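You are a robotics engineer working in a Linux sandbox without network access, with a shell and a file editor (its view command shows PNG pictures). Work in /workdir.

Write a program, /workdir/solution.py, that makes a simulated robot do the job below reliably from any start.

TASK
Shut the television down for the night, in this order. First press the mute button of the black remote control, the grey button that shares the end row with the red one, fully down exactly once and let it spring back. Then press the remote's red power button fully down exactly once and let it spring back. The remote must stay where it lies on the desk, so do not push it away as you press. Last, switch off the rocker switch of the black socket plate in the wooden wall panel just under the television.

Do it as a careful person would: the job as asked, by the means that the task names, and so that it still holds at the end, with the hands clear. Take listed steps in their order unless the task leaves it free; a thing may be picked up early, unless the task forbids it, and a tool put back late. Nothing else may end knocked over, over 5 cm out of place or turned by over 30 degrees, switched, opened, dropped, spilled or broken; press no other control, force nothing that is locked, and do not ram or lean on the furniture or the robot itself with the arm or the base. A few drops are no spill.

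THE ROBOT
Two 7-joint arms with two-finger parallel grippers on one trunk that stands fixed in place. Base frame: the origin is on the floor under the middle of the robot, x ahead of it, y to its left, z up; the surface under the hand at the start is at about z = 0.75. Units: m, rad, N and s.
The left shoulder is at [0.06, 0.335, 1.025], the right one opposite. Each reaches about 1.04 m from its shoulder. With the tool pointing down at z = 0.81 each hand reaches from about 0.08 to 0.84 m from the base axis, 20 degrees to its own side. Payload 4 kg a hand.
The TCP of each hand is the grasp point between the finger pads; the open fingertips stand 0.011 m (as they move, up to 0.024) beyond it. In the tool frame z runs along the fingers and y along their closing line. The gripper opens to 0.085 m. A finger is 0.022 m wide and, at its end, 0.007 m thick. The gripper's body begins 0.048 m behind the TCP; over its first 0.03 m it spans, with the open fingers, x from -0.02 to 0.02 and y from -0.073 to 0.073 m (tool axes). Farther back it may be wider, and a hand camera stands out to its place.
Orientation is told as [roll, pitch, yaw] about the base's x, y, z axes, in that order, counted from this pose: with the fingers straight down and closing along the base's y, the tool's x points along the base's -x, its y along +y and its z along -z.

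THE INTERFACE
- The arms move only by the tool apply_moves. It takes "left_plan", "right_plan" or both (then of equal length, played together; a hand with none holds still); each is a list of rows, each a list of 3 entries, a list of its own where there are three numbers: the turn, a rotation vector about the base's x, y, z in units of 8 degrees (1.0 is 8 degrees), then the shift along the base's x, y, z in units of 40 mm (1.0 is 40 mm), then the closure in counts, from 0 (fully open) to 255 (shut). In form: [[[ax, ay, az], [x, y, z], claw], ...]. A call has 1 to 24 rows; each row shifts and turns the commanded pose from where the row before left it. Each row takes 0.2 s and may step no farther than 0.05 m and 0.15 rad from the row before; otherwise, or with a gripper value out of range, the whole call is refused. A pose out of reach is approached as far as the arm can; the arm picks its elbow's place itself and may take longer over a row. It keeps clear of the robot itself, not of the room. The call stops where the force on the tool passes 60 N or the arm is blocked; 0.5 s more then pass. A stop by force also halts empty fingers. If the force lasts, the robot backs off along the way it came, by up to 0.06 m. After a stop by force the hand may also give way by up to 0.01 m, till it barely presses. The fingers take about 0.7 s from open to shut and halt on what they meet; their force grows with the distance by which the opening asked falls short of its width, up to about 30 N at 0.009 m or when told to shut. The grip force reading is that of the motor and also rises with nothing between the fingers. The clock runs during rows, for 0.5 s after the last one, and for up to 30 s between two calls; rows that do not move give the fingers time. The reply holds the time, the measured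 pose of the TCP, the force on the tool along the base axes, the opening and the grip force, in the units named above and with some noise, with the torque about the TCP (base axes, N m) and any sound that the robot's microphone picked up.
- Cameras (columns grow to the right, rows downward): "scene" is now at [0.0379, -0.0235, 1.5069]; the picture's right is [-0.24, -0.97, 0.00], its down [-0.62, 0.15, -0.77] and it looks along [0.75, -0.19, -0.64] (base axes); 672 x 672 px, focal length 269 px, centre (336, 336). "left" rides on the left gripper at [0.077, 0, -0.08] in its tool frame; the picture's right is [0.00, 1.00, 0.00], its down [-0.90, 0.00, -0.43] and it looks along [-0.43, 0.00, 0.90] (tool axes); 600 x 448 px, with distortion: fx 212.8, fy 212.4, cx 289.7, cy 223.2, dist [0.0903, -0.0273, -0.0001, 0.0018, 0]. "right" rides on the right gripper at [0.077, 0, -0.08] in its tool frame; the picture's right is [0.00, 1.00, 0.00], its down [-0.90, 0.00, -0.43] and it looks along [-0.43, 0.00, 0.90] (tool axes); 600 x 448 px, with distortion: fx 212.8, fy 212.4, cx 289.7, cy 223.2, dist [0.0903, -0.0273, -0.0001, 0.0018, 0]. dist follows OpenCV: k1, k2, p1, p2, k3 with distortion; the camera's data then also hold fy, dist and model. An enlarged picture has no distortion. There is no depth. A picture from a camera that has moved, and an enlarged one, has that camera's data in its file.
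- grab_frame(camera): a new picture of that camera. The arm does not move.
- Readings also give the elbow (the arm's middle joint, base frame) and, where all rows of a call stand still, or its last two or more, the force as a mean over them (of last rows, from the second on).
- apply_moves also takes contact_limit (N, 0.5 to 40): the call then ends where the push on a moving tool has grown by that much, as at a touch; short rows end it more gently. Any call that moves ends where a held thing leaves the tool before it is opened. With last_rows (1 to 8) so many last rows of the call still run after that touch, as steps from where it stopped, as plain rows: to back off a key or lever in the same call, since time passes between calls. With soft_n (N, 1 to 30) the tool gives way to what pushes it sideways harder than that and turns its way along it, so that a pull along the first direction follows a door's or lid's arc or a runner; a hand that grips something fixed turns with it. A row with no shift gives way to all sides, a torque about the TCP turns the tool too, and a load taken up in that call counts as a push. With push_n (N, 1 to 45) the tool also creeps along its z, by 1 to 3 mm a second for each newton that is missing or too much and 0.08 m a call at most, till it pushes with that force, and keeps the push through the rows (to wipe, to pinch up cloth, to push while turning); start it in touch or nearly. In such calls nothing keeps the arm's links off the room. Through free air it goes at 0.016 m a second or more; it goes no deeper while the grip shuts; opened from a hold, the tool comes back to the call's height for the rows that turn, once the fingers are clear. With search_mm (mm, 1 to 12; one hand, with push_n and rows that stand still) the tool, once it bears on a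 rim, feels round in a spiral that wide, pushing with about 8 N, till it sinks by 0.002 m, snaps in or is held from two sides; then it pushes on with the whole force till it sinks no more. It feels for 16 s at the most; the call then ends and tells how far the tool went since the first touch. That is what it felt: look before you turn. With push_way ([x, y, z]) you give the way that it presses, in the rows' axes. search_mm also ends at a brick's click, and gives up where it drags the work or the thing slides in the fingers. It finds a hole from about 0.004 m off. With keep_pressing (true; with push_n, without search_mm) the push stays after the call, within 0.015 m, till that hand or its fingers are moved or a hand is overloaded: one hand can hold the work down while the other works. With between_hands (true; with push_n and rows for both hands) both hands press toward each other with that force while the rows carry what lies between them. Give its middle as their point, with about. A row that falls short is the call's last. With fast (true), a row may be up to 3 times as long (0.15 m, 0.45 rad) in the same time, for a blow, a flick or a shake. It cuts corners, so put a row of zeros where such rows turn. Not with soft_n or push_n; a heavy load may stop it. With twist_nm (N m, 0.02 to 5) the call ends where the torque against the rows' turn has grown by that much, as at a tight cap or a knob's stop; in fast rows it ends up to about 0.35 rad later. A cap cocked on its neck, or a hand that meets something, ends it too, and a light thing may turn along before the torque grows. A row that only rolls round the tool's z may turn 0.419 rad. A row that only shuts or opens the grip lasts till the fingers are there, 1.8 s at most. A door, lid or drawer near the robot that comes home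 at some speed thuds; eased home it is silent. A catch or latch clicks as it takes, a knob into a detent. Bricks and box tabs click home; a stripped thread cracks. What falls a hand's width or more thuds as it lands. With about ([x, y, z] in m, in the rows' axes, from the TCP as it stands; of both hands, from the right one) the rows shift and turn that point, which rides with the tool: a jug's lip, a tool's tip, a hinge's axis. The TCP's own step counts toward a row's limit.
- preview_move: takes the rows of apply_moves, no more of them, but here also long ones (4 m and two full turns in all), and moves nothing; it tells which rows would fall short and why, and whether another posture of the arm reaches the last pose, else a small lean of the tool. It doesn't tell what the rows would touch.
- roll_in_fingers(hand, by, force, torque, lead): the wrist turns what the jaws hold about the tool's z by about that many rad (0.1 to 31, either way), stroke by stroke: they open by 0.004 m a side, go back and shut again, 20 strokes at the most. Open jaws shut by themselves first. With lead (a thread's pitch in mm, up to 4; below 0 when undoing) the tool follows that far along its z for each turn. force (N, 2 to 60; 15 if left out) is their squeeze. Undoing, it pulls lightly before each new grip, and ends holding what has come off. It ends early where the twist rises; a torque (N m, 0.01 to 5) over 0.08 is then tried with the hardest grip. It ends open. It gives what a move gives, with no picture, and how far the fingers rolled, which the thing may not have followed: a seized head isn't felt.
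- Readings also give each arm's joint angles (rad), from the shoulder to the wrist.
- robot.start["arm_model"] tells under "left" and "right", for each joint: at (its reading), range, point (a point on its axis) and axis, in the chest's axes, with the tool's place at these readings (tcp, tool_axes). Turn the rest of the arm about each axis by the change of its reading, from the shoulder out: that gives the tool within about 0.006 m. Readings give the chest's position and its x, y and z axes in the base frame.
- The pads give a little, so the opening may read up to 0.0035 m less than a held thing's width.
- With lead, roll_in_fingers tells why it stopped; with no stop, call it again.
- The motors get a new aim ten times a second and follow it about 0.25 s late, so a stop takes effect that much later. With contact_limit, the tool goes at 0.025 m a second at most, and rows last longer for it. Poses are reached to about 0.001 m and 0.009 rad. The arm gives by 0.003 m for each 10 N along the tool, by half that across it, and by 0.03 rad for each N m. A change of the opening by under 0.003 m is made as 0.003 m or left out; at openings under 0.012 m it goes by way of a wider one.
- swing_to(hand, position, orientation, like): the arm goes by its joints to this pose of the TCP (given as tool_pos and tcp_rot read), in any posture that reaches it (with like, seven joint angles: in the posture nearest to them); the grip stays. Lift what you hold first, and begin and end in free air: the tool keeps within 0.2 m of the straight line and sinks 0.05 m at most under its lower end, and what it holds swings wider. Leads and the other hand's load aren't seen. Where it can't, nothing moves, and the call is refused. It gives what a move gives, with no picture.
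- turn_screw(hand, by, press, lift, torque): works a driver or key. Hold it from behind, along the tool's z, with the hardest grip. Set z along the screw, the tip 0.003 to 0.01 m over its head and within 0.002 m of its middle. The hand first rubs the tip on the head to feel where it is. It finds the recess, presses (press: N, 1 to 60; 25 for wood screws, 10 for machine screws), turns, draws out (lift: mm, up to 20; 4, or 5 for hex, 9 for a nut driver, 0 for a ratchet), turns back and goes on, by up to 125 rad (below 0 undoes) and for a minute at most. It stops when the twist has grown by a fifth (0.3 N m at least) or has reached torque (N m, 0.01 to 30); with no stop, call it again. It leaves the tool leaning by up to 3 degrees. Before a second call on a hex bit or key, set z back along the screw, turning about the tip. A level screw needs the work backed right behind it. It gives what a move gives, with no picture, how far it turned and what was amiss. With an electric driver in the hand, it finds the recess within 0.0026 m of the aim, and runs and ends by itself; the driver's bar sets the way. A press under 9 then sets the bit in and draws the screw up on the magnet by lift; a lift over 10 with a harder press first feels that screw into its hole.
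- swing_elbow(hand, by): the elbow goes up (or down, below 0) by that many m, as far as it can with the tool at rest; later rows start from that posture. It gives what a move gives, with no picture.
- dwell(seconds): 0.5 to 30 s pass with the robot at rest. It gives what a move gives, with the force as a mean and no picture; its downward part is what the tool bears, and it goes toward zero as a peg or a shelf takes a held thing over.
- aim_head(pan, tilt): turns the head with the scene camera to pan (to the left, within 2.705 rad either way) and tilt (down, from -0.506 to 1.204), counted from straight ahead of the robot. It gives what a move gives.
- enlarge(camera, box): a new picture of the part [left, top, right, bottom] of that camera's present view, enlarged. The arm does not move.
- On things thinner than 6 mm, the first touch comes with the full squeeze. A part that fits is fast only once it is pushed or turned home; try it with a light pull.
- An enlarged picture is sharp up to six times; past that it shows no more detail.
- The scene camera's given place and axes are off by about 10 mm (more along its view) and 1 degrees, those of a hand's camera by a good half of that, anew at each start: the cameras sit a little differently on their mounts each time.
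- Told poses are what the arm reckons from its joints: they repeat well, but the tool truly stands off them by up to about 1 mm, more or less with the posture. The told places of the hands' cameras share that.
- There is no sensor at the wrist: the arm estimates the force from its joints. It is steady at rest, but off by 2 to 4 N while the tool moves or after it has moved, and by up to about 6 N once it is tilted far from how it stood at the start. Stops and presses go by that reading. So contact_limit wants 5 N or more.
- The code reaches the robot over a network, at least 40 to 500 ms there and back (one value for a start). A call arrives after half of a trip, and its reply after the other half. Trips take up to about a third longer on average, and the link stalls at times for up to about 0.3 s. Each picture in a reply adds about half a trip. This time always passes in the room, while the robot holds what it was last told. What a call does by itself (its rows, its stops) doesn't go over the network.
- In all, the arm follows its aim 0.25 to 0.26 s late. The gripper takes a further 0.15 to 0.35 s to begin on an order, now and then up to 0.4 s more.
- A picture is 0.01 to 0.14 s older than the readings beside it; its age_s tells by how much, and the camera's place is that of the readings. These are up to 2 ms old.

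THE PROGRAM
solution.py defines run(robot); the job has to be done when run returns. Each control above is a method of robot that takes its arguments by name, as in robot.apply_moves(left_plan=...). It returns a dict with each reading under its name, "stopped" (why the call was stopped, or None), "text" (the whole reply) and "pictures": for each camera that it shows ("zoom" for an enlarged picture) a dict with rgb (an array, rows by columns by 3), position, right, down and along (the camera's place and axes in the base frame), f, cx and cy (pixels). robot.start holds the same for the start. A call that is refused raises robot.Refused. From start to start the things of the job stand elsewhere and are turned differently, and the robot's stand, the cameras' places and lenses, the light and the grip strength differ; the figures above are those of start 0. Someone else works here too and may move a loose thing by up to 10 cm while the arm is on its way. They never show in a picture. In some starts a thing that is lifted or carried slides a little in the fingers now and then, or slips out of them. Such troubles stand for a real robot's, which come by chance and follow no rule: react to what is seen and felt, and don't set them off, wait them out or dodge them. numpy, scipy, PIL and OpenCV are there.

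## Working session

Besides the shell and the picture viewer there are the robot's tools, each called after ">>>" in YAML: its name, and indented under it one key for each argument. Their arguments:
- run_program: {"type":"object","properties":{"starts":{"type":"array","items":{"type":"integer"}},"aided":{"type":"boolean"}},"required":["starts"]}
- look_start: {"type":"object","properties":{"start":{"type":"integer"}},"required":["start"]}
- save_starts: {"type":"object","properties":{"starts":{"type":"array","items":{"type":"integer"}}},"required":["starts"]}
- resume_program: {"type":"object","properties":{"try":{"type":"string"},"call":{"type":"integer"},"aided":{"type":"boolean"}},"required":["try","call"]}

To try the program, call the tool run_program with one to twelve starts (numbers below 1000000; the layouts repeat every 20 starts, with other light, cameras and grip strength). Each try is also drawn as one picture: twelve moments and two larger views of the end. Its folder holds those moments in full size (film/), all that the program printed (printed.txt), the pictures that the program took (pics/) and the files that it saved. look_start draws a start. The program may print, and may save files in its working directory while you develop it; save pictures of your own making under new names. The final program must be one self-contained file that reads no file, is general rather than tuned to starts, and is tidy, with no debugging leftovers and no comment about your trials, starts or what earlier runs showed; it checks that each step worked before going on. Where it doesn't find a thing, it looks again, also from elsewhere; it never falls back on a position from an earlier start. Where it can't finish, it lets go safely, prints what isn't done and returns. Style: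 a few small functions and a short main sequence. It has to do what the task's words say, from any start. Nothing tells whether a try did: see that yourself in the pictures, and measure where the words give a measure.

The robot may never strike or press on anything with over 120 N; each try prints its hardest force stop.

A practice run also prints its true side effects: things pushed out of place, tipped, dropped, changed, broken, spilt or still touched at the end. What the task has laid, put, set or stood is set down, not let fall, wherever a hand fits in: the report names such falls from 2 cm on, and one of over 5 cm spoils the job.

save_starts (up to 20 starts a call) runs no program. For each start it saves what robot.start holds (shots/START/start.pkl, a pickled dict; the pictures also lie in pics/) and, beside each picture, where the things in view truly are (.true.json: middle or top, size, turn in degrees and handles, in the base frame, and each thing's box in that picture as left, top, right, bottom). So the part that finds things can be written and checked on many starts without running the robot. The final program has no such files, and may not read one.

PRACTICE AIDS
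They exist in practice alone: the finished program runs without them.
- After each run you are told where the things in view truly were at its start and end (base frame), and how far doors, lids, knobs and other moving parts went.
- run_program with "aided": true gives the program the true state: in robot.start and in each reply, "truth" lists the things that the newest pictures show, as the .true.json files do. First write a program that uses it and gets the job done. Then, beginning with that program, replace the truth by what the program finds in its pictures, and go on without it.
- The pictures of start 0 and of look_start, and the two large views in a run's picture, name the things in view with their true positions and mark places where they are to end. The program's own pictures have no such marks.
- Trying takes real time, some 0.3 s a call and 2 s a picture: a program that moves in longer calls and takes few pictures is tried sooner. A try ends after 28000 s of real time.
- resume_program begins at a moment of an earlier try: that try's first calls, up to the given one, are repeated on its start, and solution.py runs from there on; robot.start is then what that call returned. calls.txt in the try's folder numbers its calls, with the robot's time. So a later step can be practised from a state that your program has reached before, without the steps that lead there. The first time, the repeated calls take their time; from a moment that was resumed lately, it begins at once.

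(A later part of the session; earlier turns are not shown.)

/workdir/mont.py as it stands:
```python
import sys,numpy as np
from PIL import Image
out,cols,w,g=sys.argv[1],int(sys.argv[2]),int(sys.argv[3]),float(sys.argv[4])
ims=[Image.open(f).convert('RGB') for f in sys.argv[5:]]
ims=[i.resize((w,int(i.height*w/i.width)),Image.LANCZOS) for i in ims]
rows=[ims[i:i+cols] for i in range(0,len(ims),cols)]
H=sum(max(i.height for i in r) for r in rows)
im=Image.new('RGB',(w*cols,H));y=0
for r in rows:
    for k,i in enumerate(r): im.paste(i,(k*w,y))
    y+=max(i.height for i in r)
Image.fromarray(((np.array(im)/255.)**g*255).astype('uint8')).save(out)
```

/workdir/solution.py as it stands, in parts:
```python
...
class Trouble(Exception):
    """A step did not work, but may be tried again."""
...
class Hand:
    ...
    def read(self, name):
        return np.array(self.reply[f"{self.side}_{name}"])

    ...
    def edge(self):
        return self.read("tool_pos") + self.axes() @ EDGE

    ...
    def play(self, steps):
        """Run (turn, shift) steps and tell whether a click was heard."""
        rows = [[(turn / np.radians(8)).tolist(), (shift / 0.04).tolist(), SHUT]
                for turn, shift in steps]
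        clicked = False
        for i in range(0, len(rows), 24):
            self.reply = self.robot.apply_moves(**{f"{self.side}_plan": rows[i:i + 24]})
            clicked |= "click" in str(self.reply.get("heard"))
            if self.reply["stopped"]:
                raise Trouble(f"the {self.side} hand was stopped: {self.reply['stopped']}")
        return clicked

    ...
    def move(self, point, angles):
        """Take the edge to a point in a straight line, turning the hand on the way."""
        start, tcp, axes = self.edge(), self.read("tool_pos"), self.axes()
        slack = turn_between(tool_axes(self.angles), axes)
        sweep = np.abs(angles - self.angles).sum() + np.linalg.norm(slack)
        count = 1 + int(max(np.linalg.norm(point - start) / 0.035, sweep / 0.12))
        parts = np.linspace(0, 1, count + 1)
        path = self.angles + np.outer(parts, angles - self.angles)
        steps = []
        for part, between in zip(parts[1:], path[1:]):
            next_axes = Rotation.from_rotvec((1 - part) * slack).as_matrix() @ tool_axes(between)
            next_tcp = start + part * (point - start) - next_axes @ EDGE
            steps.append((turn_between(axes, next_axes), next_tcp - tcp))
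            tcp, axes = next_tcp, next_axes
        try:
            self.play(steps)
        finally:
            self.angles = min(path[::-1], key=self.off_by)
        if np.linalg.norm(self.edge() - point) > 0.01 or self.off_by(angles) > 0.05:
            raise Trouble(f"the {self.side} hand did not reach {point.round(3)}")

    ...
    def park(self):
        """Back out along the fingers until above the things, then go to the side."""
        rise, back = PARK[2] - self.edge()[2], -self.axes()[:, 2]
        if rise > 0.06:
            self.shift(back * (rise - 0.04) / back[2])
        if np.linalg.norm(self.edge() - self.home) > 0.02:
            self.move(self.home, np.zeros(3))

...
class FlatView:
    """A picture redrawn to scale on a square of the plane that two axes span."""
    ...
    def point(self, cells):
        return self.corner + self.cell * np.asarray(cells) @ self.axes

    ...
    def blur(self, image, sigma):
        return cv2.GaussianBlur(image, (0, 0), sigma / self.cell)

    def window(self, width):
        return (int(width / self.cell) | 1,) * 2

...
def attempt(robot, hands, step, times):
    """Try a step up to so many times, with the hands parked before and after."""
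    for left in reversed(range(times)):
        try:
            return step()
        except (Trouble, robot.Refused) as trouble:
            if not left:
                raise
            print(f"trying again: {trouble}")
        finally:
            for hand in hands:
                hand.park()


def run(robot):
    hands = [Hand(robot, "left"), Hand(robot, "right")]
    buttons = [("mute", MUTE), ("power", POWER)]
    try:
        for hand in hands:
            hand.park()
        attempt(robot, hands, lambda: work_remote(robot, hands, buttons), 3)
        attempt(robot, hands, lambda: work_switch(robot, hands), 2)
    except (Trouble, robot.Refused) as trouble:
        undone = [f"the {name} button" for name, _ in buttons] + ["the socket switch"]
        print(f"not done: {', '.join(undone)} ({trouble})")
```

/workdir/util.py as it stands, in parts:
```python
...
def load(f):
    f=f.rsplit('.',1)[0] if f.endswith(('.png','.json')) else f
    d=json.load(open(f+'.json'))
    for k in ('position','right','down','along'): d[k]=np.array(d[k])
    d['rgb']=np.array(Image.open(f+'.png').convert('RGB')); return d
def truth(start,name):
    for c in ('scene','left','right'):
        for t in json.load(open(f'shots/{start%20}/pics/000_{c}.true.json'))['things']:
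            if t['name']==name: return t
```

View /workdir/runs/006_start17/film.png

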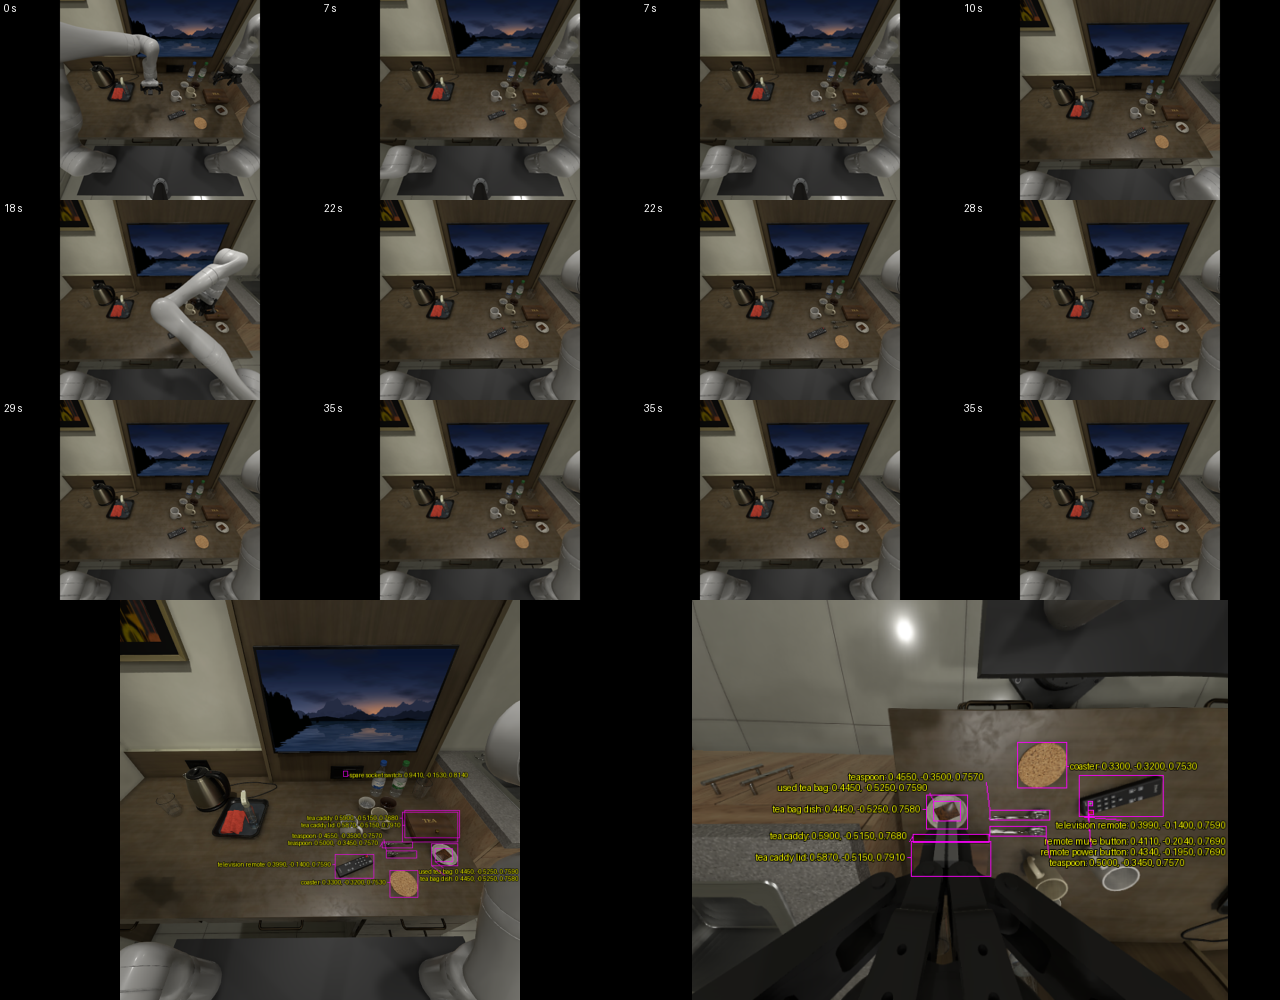

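```bash
cd /workdir && python3 - <<'E'
s=open('solution.py').read()
s=s.replace('''            clicked |= "click" in str(self.reply.get("heard"))
''','''            clicked |= "click" in str(self.reply.get("heard"))
            if len(rows) > 6 and "short" in self.reply["text"]: print("   TEXT", self.reply["text"][:900])  # DEBUG
''')
s=s.replace('''            raise Trouble(f"the {self.side} hand did not reach {point.round(3)}")''','''            print("   FAIL", self.edge().round(3), np.degrees(self.angles).round(), np.degrees(angles).round(), self.reply["text"][:1500])  # DEBUG
            raise Trouble(f"the {self.side} hand did not reach {point.round(3)}")''')
s=s.replace('''        for hand in hands:
            hand.park()
        attempt(''','''        for hand in hands:
            hand.park()
            print("   parked", hand.read("joint angles").round(2), hand.read("elbow").round(2))  # DEBUG
        attempt(''')
s=s.replace("buttons), 3)","buttons), 1)")
open('solution.py','w').write(s)
E
```

```text
(no output)
```

>>> run_program:
  starts: [17,18]

```text
start 17: the program ran to its end; ended at 23 s after 8 calls; force stops 0; side effects: none; picture: runs/007_start17/film.png
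truly, at the start (base frame, m): remote mute button middle [0.411, -0.204, 0.769], slid to -0.0 (shut 0.0, open 0.002); remote power button middle [0.434, -0.195, 0.769], slid to -0.0 (shut 0.0, open 0.002); spare socket switch middle [0.941, -0.153, 0.814], turned to 14.0 degrees (shut 0.0, open 14.0); television remote middle [0.399, -0.14, 0.759], turned -158.0 degrees; remote volume down button middle [0.398, -0.105, 0.769], slid to -0.0 (shut 0.0, open 0.002); remote volume up button middle [0.404, -0.12, 0.769], slid to -0.0 (shut 0.0, open 0.002); remote channel down button middle [0.375, -0.114, 0.769], slid to -0.0 (shut 0.0, open 0.002); remote channel up button middle [0.381, -0.13, 0.769], slid to -0.0 (shut 0.0, open 0.002); mug middle [0.56, -0.145, 0.792], turned -125.0 degrees; remote number zero button middle [0.401, -0.144, 0.769], slid to -0.0 (shut 0.0, open 0.002); tea caddy lid middle [0.587, -0.515, 0.791], turned to -0.0 degrees (shut 0.0, open 100.0); teaspoon middle [0.455, -0.35, 0.757], turned 98.0 degrees; teaspoon middle [0.5, -0.345, 0.757], turned 94.0 degrees; remote number seven button middle [0.417, -0.153, 0.769], slid to -0.0 (shut 0.0, open 0.002); remote number eight button middle [0.406, -0.157, 0.769], slid to -0.0 (shut 0.0, open 0.002); remote number four button middle [0.423, -0.166, 0.769], slid to -0.0 (shut 0.0, open 0.002)
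truly, at the end (base frame, m): remote mute button middle [0.411, -0.204, 0.769], slid to -0.0 (shut 0.0, open 0.002); remote power button middle [0.434, -0.195, 0.769], slid to -0.0 (shut 0.0, open 0.002); spare socket switch middle [0.941, -0.153, 0.814], turned to 14.0 degrees (shut 0.0, open 14.0); television remote middle [0.399, -0.14, 0.759], turned -158.0 degrees; used tea bag middle [0.445, -0.525, 0.759]; tea bag dish middle [0.445, -0.525, 0.758], turned -90.0 degrees; coaster middle [0.33, -0.32, 0.753], turned -78.0 degrees; teaspoon middle [0.455, -0.35, 0.757], turned 98.0 degrees; tea caddy lid middle [0.587, -0.515, 0.791], turned to -0.0 degrees (shut 0.0, open 100.0); teaspoon middle [0.5, -0.345, 0.757], turned 94.0 degrees; tea caddy middle [0.59, -0.515, 0.768], turned -90.0 degrees
truly, parts that move: remote mute button slides from 0 (shut) to 2 (open) mm: -0 at the start, -0 to -0 on the way, -0 at the end; remote power button slides from 0 (shut) to 2 (open) mm: -0 at the start, -0 to -0 on the way, -0 at the end; spare socket switch turns from 0 (shut) to 14 (open) degrees: 14 at the start, 14 to 14 on the way, 14 at the end; remote volume down button slides from 0 (shut) to 2 (open) mm: -0 at the start, -0 to -0 on the way, -0 at the end; remote volume up button slides from 0 (shut) to 2 (open) mm: -0 at the start, -0 to -0 on the way, -0 at the end; remote channel down button slides from 0 (shut) to 2 (open) mm: -0 at the start, -0 to -0 on the way, -0 at the end; remote channel up button slides from 0 (shut) to 2 (open) mm: -0 at the start, -0 to -0 on the way, -0 at the end; remote number zero button slides from 0 (shut) to 2 (open) mm: -0 at the start, -0 to -0 on the way, -0 at the end
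   parked [-1.65  0.88 -2.13  1.74  0.75  1.87  2.72] [0.02 0.65 1.3 ]
   parked [ 0.49 -0.12  1.08  1.79  0.11  1.41 -2.58] [ 0.02 -0.36  1.44]
   match 0.77
   guess [ 0.407 -0.196  0.771  3.526] right [-68.  22.   0.]
   TEXT clock: 19.5
left_tool_pos: [0.2895, 0.5206, 1.084]
left_tcp_rot: [0.007, 0.0, 0.0]
left_ft_force: [-2.4, 0.7, -0.8]
left_wrist_torque: [0.01, -0.29, 0.02]
left_width: 0.0
left_finger_force: 17.4
left_joint angles: [-1.651, 0.874, -2.128, 1.744, 0.756, 1.868, 2.716]
left_elbow: [0.019, 0.647, 1.2991]
right_tool_pos: [0.389, -0.2532, 1.0346]
right_tcp_rot: [0.005, 0.056, -1.0]
right_ft_force: [1.4, -1.3, -0.1]
right_wrist_torque: [0.18, 0.17, -0.2]
right_width: 0.0
right_finger_force: 16.2
right_joint angles: [-2.154, -1.077, -0.953, 1.766, -0.904, 2.046, -3.054]
right_elbow: [0.258, -0.0138, 1.22]
right hand out of reach, approached as far as the arm can: row 10 (row 10: joint 6, 7 at its end (1 is at the shoulder); short by 0.024 m and 0.087 rad)
right joints allow a turn about the tool's z of: [0.0, -6.283]
chest position: [-0.0, -0.0001, 1.0249]
chest axes: [[1.0, 0.0, 0.0], [0.0, 1.0,
   FAIL [ 0.394 -0.261  1.01 ] [-56.   3.   0.] [-68.   4.   0.] clock: 19.5
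left_tool_pos: [0.2895, 0.5206, 1.084]
left_tcp_rot: [0.007, 0.0, 0.0]
left_ft_force: [-2.4, 0.7, -0.8]
left_wrist_torque: [0.01, -0.29, 0.02]
left_width: 0.0
left_finger_force: 17.4
left_joint angles: [-1.651, 0.874, -2.128, 1.744, 0.756, 1.868, 2.716]
left_elbow: [0.019, 0.647, 1.2991]
right_tool_pos: [0.389, -0.2532, 1.0346]
right_tcp_rot: [0.005, 0.056, -1.0]
right_ft_force: [1.4, -1.3, -0.1]
right_wrist_torque: [0.18, 0.17, -0.2]
right_width: 0.0
right_finger_force: 16.2
right_joint angles: [-2.154, -1.077, -0.953, 1.766, -0.904, 2.046, -3.054]
right_elbow: [0.258, -0.0138, 1.22]
right hand out of reach, approached as far as the arm can: row 10 (row 10: joint 6, 7 at its end (1 is at the shoulder); short by 0.024 m and 0.087 rad)
right joints allow a turn about the tool's z of: [0.0, -6.283]
chest position: [-0.0, -0.0001, 1.0249]
chest axes: [[1.0, 0.0, 0.0], [0.0, 1.0, 0.0], [0.0, 0.0, 1.0]]
head pan, tilt: [0.0, 0.801]
not done: the mute button, the power button, the socket switch (the right hand did not reach [ 0.413 -0.211  1.001])

start 18: the program ran to its end; ended at 19 s after 9 calls; force stops 0; side effects: none; picture: runs/007_start18/film.png
truly, at the start (base frame, m): spare socket switch middle [0.941, -0.153, 0.814], turned to 14.0 degrees (shut 0.0, open 14.0); television remote middle [0.284, -0.007, 0.759], turned 80.0 degrees; tea caddy lid middle [0.587, -0.515, 0.791], turned to -0.0 degrees (shut 0.0, open 100.0); mug middle [0.6, -0.285, 0.792], turned -140.0 degrees; teaspoon middle [0.5, -0.345, 0.757], turned 94.0 degrees; teaspoon middle [0.455, -0.35, 0.757], turned 98.0 degrees; spray bottle middle [0.615, 0.314, 0.853], turned -165.0 degrees; tea caddy middle [0.59, -0.515, 0.768], turned -90.0 degrees; used tea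 bag middle [0.445, -0.525, 0.759]; tea bag dish middle [0.445, -0.525, 0.758], turned -90.0 degrees; instant coffee pot middle [0.725, -0.355, 0.771], turned -90.0 degrees; lid middle [0.83, -0.43, 0.96], turned -110.0 degrees; lid middle [0.835, -0.32, 0.96], turned -80.0 degrees; coaster middle [0.33, -0.32, 0.753], turned -78.0 degrees; mug middle [0.56, -0.145, 0.792], turned -125.0 degrees; sugar pot middle [0.725, -0.245, 0.771], turned -90.0 degrees
truly, at the end (base frame, m): remote mute button middle [0.223, 0.017, 0.769], slid to -0.0 (shut 0.0, open 0.002); remote power button middle [0.219, -0.008, 0.769], slid to -0.0 (shut 0.0, open 0.002); spare socket switch middle [0.941, -0.153, 0.814], turned to 14.0 degrees (shut 0.0, open 14.0); television remote middle [0.284, -0.007, 0.759], turned 80.0 degrees; used tea bag middle [0.445, -0.525, 0.759]; tea bag dish middle [0.445, -0.525, 0.758], turned -90.0 degrees; coaster middle [0.33, -0.32, 0.753], turned -78.0 degrees; teaspoon middle [0.455, -0.35, 0.757], turned 98.0 degrees; tea caddy lid middle [0.587, -0.515, 0.791], turned to -0.0 degrees (shut 0.0, open 100.0); teaspoon middle [0.5, -0.345, 0.757], turned 94.0 degrees; tea caddy middle [0.59, -0.515, 0.768], turned -90.0 degrees
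truly, parts that move: spare socket switch turns from 0 (shut) to 14 (open) degrees: 14 at the start, 14 to 14 on the way, 14 at the end; tea caddy lid turns from 0 (shut) to 100 (open) degrees: -0 at the start, -0 to -0 on the way, -0 at the end; remote mute button slides from 0 (shut) to 2 (open) mm: -0 at the start, -0 to -0 on the way, -0 at the end; remote power button slides from 0 (shut) to 2 (open) mm: -0 at the start, -0 to -0 on the way, -0 at the end; remote number four button slides from 0 (shut) to 2 (open) mm: -0 at the start, -0 to -0 on the way, -0 at the end; remote number one button slides from 0 (shut) to 2 (open) mm: -0 at the start, -0 to -0 on the way, -0 at the end; remote number seven button slides from 0 (shut) to 2 (open) mm: -0 at the start, -0 to -0 on the way, -0 at the end; remote number five button slides from 0 (shut) to 2 (open) mm: -0 at the start, -0 to -0 on the way, -0 at the end
   parked [-1.87  0.61 -1.92  1.74  0.57  1.62  3.06] [-0.02  0.55  1.37]
   parked [ 1.03  0.21  2.02  1.8  -0.19  1.44 -2.12] [ 0.12 -0.26  1.44]
   match 0.87
   guess [ 2.210e-01 -1.000e-03  7.710e-01  1.396e+00] right [-26.  22.   0.]
   TEXT clock: 15.3
left_tool_pos: [0.2896, 0.5202, 1.0832]
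left_tcp_rot: [0.002, 0.003, 0.0]
left_ft_force: [0.6, 0.5, 0.7]
left_wrist_torque: [-0.09, 0.16, 0.09]
left_width: 0.0
left_finger_force: 32.7
left_joint angles: [-1.866, 0.607, -1.913, 1.74, 0.569, 1.625, 3.061]
left_elbow: [-0.022, 0.5511, 1.374]
right_tool_pos: [0.2364, -0.0798, 1.0343]
right_tcp_rot: [-0.002, 0.059, -0.382]
right_ft_force: [0.0, 0.7, 1.1]
right_wrist_torque: [-0.2, -0.18, -0.02]
right_width: 0.0
right_finger_force: 32.4
right_joint angles: [1.794, 1.08, 2.3, 1.892, -0.799, 2.053, -3.061]
right_elbow: [-0.0069, 0.0381, 1.2189]
right hand out of reach, approached as far as the arm can: row 13 (row 13: joint 6, 7 at its end (1 is at the shoulder); short by 0.008 m and 0.0 rad)
right joints allow a turn about the tool's z of: [0.0, 0.0]
chest position: [0.0, 0.0, 1.0248]
chest axes: [[1.0, 0.0, 0.0], [0.0, 1.0, 0.0], [
   FAIL [ 0.245 -0.083  1.01 ] [-22.   3.   0.] [-26.   4.   0.] clock: 15.3
left_tool_pos: [0.2896, 0.5202, 1.0832]
left_tcp_rot: [0.002, 0.003, 0.0]
left_ft_force: [0.6, 0.5, 0.7]
left_wrist_torque: [-0.09, 0.16, 0.09]
left_width: 0.0
left_finger_force: 32.7
left_joint angles: [-1.866, 0.607, -1.913, 1.74, 0.569, 1.625, 3.061]
left_elbow: [-0.022, 0.5511, 1.374]
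right_tool_pos: [0.2364, -0.0798, 1.0343]
right_tcp_rot: [-0.002, 0.059, -0.382]
right_ft_force: [0.0, 0.7, 1.1]
right_wrist_torque: [-0.2, -0.18, -0.02]
right_width: 0.0
right_finger_force: 32.4
right_joint angles: [1.794, 1.08, 2.3, 1.892, -0.799, 2.053, -3.061]
right_elbow: [-0.0069, 0.0381, 1.2189]
right hand out of reach, approached as far as the arm can: row 13 (row 13: joint 6, 7 at its end (1 is at the shoulder); short by 0.008 m and 0.0 rad)
right joints allow a turn about the tool's z of: [0.0, 0.0]
chest position: [0.0, 0.0, 1.0248]
chest axes: [[1.0, 0.0, 0.0], [0.0, 1.0, 0.0], [0.0, 0.0, 1.0]]
head pan, tilt: [0.0, 0.799]
not done: the mute button, the power button, the socket switch (the right hand did not reach [ 0.236 -0.008  1.001])
```

```bash
cd /workdir && python3 - <<'E'
import pickle, numpy as np
np.set_printoptions(precision=2, suppress=True, linewidth=200)
for n in range(20):
    s=pickle.load(open(f'shots/{n}/start.pkl','rb'))
    print(n, *[np.array(s[f'{h}_{k}']) for h in ('left','right') for k in ('tool_pos','joint angles')])
s=pickle.load(open('shots/0/start.pkl','rb'))
import pprint
pprint.pprint(s['arm_model'], width=200, compact=True)
print(list(s.keys()))
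E
```

```text
0 [0.53 0.14 0.96] [ 0.07  0.59 -0.53  1.42  0.3   1.21  2.51] [ 0.48 -0.25  1.02] [-0.43  0.47 -0.94  1.55  0.39  1.32  2.58]
1 [0.53 0.11 0.96] [ 0.14  0.62 -0.49  1.36  0.29  1.24  2.48] [ 0.49 -0.22  0.99] [-0.31  0.51 -0.85  1.55  0.4   1.25  2.54]
2 [0.51 0.19 1.04] [-0.12  0.49 -0.7   1.35  0.31  1.41  2.57] [ 0.5  -0.21  0.96] [-0.26  0.58 -0.85  1.57  0.46  1.21  2.47]
3 [0.52 0.15 0.98] [ 0.01  0.58 -0.61  1.4   0.34  1.27  2.49] [ 0.45 -0.31  1.05] [-0.83  0.64 -1.54  1.59  0.64  1.54  2.41]
4 [0.52 0.16 0.96] [-0.09  0.62 -0.75  1.46  0.44  1.23  2.42] [ 0.47 -0.27  1.01] [-0.64  0.68 -1.41  1.58  0.68  1.46  2.33]
5 [0.5  0.21 1.06] [-0.05  0.4  -0.49  1.36  0.19  1.42  2.71] [ 0.44 -0.13  1.05] [-0.    0.37 -0.69  1.48  0.23  1.38  2.44]
6 [0.5  0.21 0.98] [-0.18  0.49 -0.67  1.54  0.32  1.22  2.59] [ 0.51 -0.2   0.99] [-0.25  0.56 -0.87  1.48  0.43  1.3   2.48]
7 [0.45 0.1  1.06] [ 0.24  0.37 -0.43  1.4   0.15  1.41  2.48] [ 0.53 -0.34  1.01] [-0.67  0.68 -1.2   1.42  0.64  1.46  2.62]
8 [0.51 0.18 1.04] [-0.27  0.64 -1.1   1.34  0.56  1.49  2.36] [ 0.54 -0.32  0.95] [-0.59  0.76 -1.14  1.5   0.7   1.33  2.54]
9 [0.5  0.21 1.05] [-0.23  0.47 -0.8   1.36  0.34  1.44  2.58] [ 0.48 -0.25  1.04] [-0.56  0.61 -1.31  1.47  0.59  1.5   2.4 ]
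10 [0.46 0.07 1.06] [ 0.39  0.42 -0.31  1.29  0.13  1.45  2.45] [ 0.55 -0.3   0.98] [-0.52  0.71 -1.07  1.43  0.63  1.36  2.58]
11 [0.51 0.18 0.97] [-0.13  0.58 -0.75  1.48  0.41  1.24  2.47] [ 0.51 -0.19  0.99] [-0.21  0.57 -0.84  1.47  0.43  1.29  2.47]
12 [0.37 0.05 1.03] [ 0.64  0.29 -0.13  1.56  0.04  1.29  2.37] [ 0.54 -0.44  1.  ] [ 0.29  0.58  0.9   1.41 -0.46  1.37 -2.52]
13 [0.57 0.27 0.95] [-0.34  0.69 -0.82  1.4   0.51  1.27  2.63] [ 0.5  -0.22  0.98] [-0.31  0.53 -0.86  1.56  0.42  1.24  2.52]
14 [0.52 0.16 1.  ] [-0.02  0.53 -0.61  1.39  0.31  1.31  2.54] [ 0.46 -0.28  1.01] [-0.72  0.7  -1.47  1.62  0.7   1.47  2.33]
15 [0.55 0.31 0.97] [-0.43  0.62 -0.81  1.45  0.46  1.26  2.71] [ 0.52 -0.15  0.98] [-0.06  0.61 -0.74  1.41  0.41  1.29  2.44]
16 [0.53 0.12 1.02] [ 0.07  0.58 -0.62  1.26  0.33  1.4   2.48] [ 0.47 -0.28  1.06] [-0.7   0.59 -1.41  1.5   0.58  1.54  2.44]
17 [0.46 0.06 0.97] [ 0.38  0.5  -0.35  1.47  0.17  1.2   2.39] [ 0.48 -0.4   1.04] [ 0.51  0.39  0.98  1.55 -0.33  1.37 -2.63]
18 [0.52 0.17 0.99] [-0.06  0.54 -0.64  1.44  0.32  1.28  2.54] [ 0.53 -0.39  0.98] [ 0.56  0.69  1.24  1.52 -0.66  1.4  -2.42]
19 [0.5  0.2  0.96] [-0.18  0.54 -0.72  1.56  0.37  1.19  2.54] [ 0.49 -0.23  1.04] [-0.44  0.57 -1.16  1.43  0.53  1.47  2.44]
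{'left': {'at': [0.06807, 0.58887, -0.53163, 1.42332, 0.30561, 1.21108, 2.50786],
          'axis': [[0.0, 0.0, -1.0], [0.068, 0.9977, 0.0], [0.5541, -0.0378, 0.8316], [0.4792, 0.8313, -0.2816], [0.7547, -0.5541, -0.3513], [0.5918, 0.8061, 0.0001], [0.0007, -0.0004, -1.0]],
          'point': [[0.06, 0.33, -0.1284], [0.0604, 0.3354, 0.0], [0.1774, 0.3338, 0.1749], [0.2909, 0.3205, 0.3517], [0.4451, 0.1997, 0.2803], [0.525, 0.1409, 0.243], [0.525, 0.1407, 0.0756]],
          'range': [[-3.05433, 3.05433], [-2.19911, 2.19911], [-3.05433, 3.05433], [0.03491, 2.53073], [-3.05433, 3.05433], [-2.04204, 2.04204], [-3.05433, 3.05433]],
          'slides': [False, False, False, False, False, False, False],
          'tcp': [0.5251, 0.1406, -0.0665],
          'tool_axes': [[-1.0, -0.0004, -0.0007], [-0.0004, 1.0, -0.0004], [0.0007, -0.0004, -1.0]]},
 'right': {'at': [-0.42691, 0.4749, -0.93777, 1.54828, 0.38921, 1.31737, 2.58553],
           'axis': [[0.0, 0.0, 1.0], [0.414, 0.9103, 0.0], [-0.4163, 0.1893, -0.8893], [-0.4077, 0.8354, 0.3687], [-0.8219, -0.5116, 0.2504], [-0.5281, 0.8492, 0.0014], [0.0004, -0.0014, 1.0]],
           'point': [[0.06, -0.33, -0.1284], [0.0578, -0.3349, 0.0], [0.1427, -0.3805, 0.1871], [0.2277, -0.415, 0.3765], [0.3964, -0.3031, 0.3267], [0.4834, -0.2487, 0.3002],
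                     [0.4832, -0.2484, 0.1327]],
           'range': [[-3.05433, 3.05433], [-2.19911, 2.19911], [-3.05433, 3.05433], [0.03491, 2.53073], [-3.05433, 3.05433], [-2.04204, 2.04204], [-3.05433, 3.05433]],
           'slides': [False, False, False, False, False, False, False],
           'tcp': [0.4831, -0.2481, -0.0093],
           'tool_axes': [[-1.0, -0.0004, 0.0004], [-0.0004, 1.0, 0.0014], [-0.0004, 0.0014, -1.0]]}}
['stopped', 'text', 'clock', 'left_tool_pos', 'left_tcp_rot', 'left_ft_force', 'left_wrist_torque', 'left_width', 'left_finger_force', 'left_joint angles', 'left_elbow', 'right_tool_pos', 'right_tcp_rot', 'right_ft_force', 'right_wrist_torque', 'right_width', 'right_finger_force', 'right_joint angles', 'right_elbow', 'chest position', 'chest axes', 'head pan, tilt', 'pictures', 'arm_model']
```

```bash
cd /workdir && python3 mont.py /tmp/m.png 2 640 0.6 runs/006_start11/pics/055_scene.png runs/006_start11/pics/056_zoom.png runs/006_start11/pics/060_zoom.png runs/006_start11/pics/064_zoom.png
```

```text
(no output)
```

View /tmp/m.png

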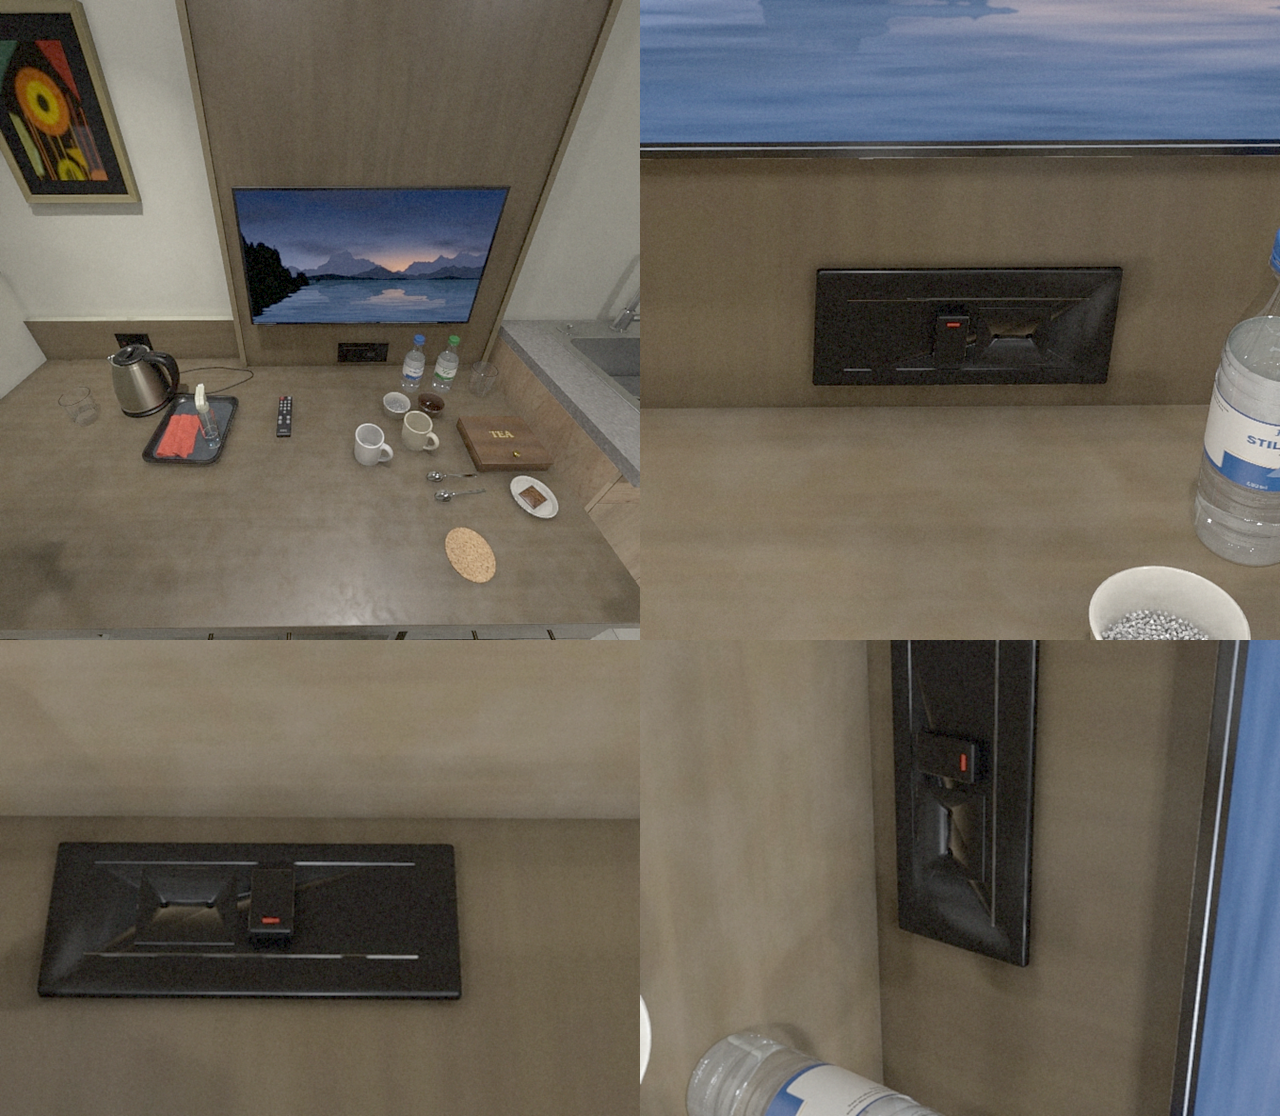

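```bash
cd /workdir && cat util.py && cat > t5.py <<'E'
import sys, numpy as np, cv2
from util import *
import solution as S
p=load('runs/006_start11/pics/056_zoom')
eye=p['position']
ray=np.array([0.941,-0.153,0.814])-eye
pt=eye+ray/ray[0]
view=S.FlatView(p,pt,(S.Y,S.Z),0.15,0.001)
red=view.blur(view.rgb[...,0],0.001)
wall=cv2.morphologyEx(red,cv2.MORPH_CLOSE,np.ones((1,view.window(0.13)[1])))
im=np.concatenate([np.rot90(red*3),np.rot90(wall*3),np.rot90((red<0.62*wall)*255)],1)
cv2.imwrite('/tmp/m.png',np.clip(im,0,255).astype(np.uint8))
print(red[150,::6].round(), wall[150,::6].round())
E
python3 t5.py
```

```text
import json,glob,numpy as np
from PIL import Image
def load(f):
    f=f.rsplit('.',1)[0] if f.endswith(('.png','.json')) else f
    d=json.load(open(f+'.json'))
    for k in ('position','right','down','along'): d[k]=np.array(d[k])
    d['rgb']=np.array(Image.open(f+'.png').convert('RGB')); return d
def truth(start,name):
    for c in ('scene','left','right'):
        for t in json.load(open(f'shots/{start%20}/pics/000_{c}.true.json'))['things']:
            if t['name']==name: return t
[77. 76. 78. 77. 82. 80. 80. 80. 77. 78. 75. 73. 70. 69. 58. 54. 49. 32.
 35. 33. 23. 10.  9. 10.  8.  9.  9.  9.  8. 73. 20.  2.  6. 11.  8.  9.
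 10. 15. 46. 57. 58. 60. 60. 60. 59. 61. 58. 60. 60. 53. 42.] [83. 83. 83. 83. 83. 80. 80. 80. 78. 78. 75. 73. 73. 73. 73. 73. 73. 73.
 73. 73. 73. 73. 73. 73. 73. 73. 73. 73. 73. 73. 62. 62. 62. 62. 62. 62.
 62. 62. 62. 62. 62. 62. 62. 62. 62. 62. 62. 62. 62. 62. 62.]
```

View /tmp/m.png

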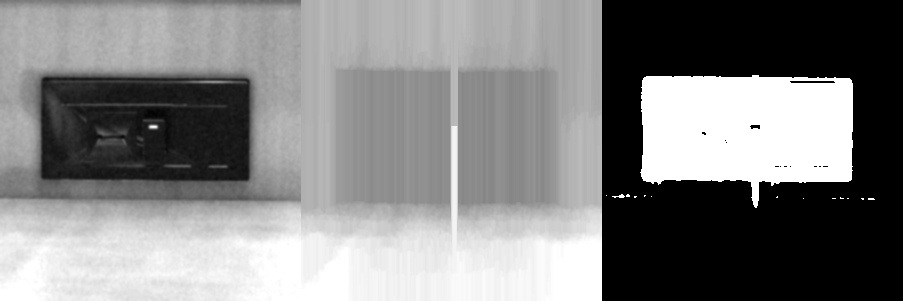

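```bash
cd /workdir && python3 - <<'E'
from util import *
print(truth(0,'remote mute button')); print(truth(0,'remote power button')); print(truth(0,'spare socket switch')); print(truth(0,'television remote'))
E
python3 mont.py /tmp/m.png 2 640 0.6 runs/006_start11/pics/027_zoom.png runs/006_start11/pics/029_left.png runs/006_start11/pics/035_left.png runs/006_start11/pics/046_left.png
```

```text
{'name': 'remote mute button', 'centre': [0.675, -0.032, 0.769], 'handles': [[0.675, -0.032, 0.771]], 'moves': 'slides', 'axis': [0.0, 0.0, -1.0], 'now': -0.0, 'shut_open': [0.0, 0.002]}
{'name': 'remote power button', 'centre': [0.651, -0.039, 0.769], 'handles': [[0.651, -0.039, 0.771]], 'moves': 'slides', 'axis': [0.0, 0.0, -1.0], 'now': -0.0, 'shut_open': [0.0, 0.002]}
{'name': 'spare socket switch', 'centre': [0.941, -0.153, 0.814], 'handles': [[0.938, -0.153, 0.8]], 'moves': 'turns', 'axis': [0.0, -1.0, 0.0], 'pivot': [0.941, -0.153, 0.814], 'now': 14.0, 'shut_open': [0.0, 14.0], 'box': [316, 317, 321, 325]}
{'name': 'television remote', 'centre': [0.68, -0.097, 0.759], 'size': [0.044, 0.155, 0.018], 'yaw': 16.0, 'tilt': 0, 'foot_top_z': [0.75, 0.768], 'box': [295, 365, 337, 390]}
```

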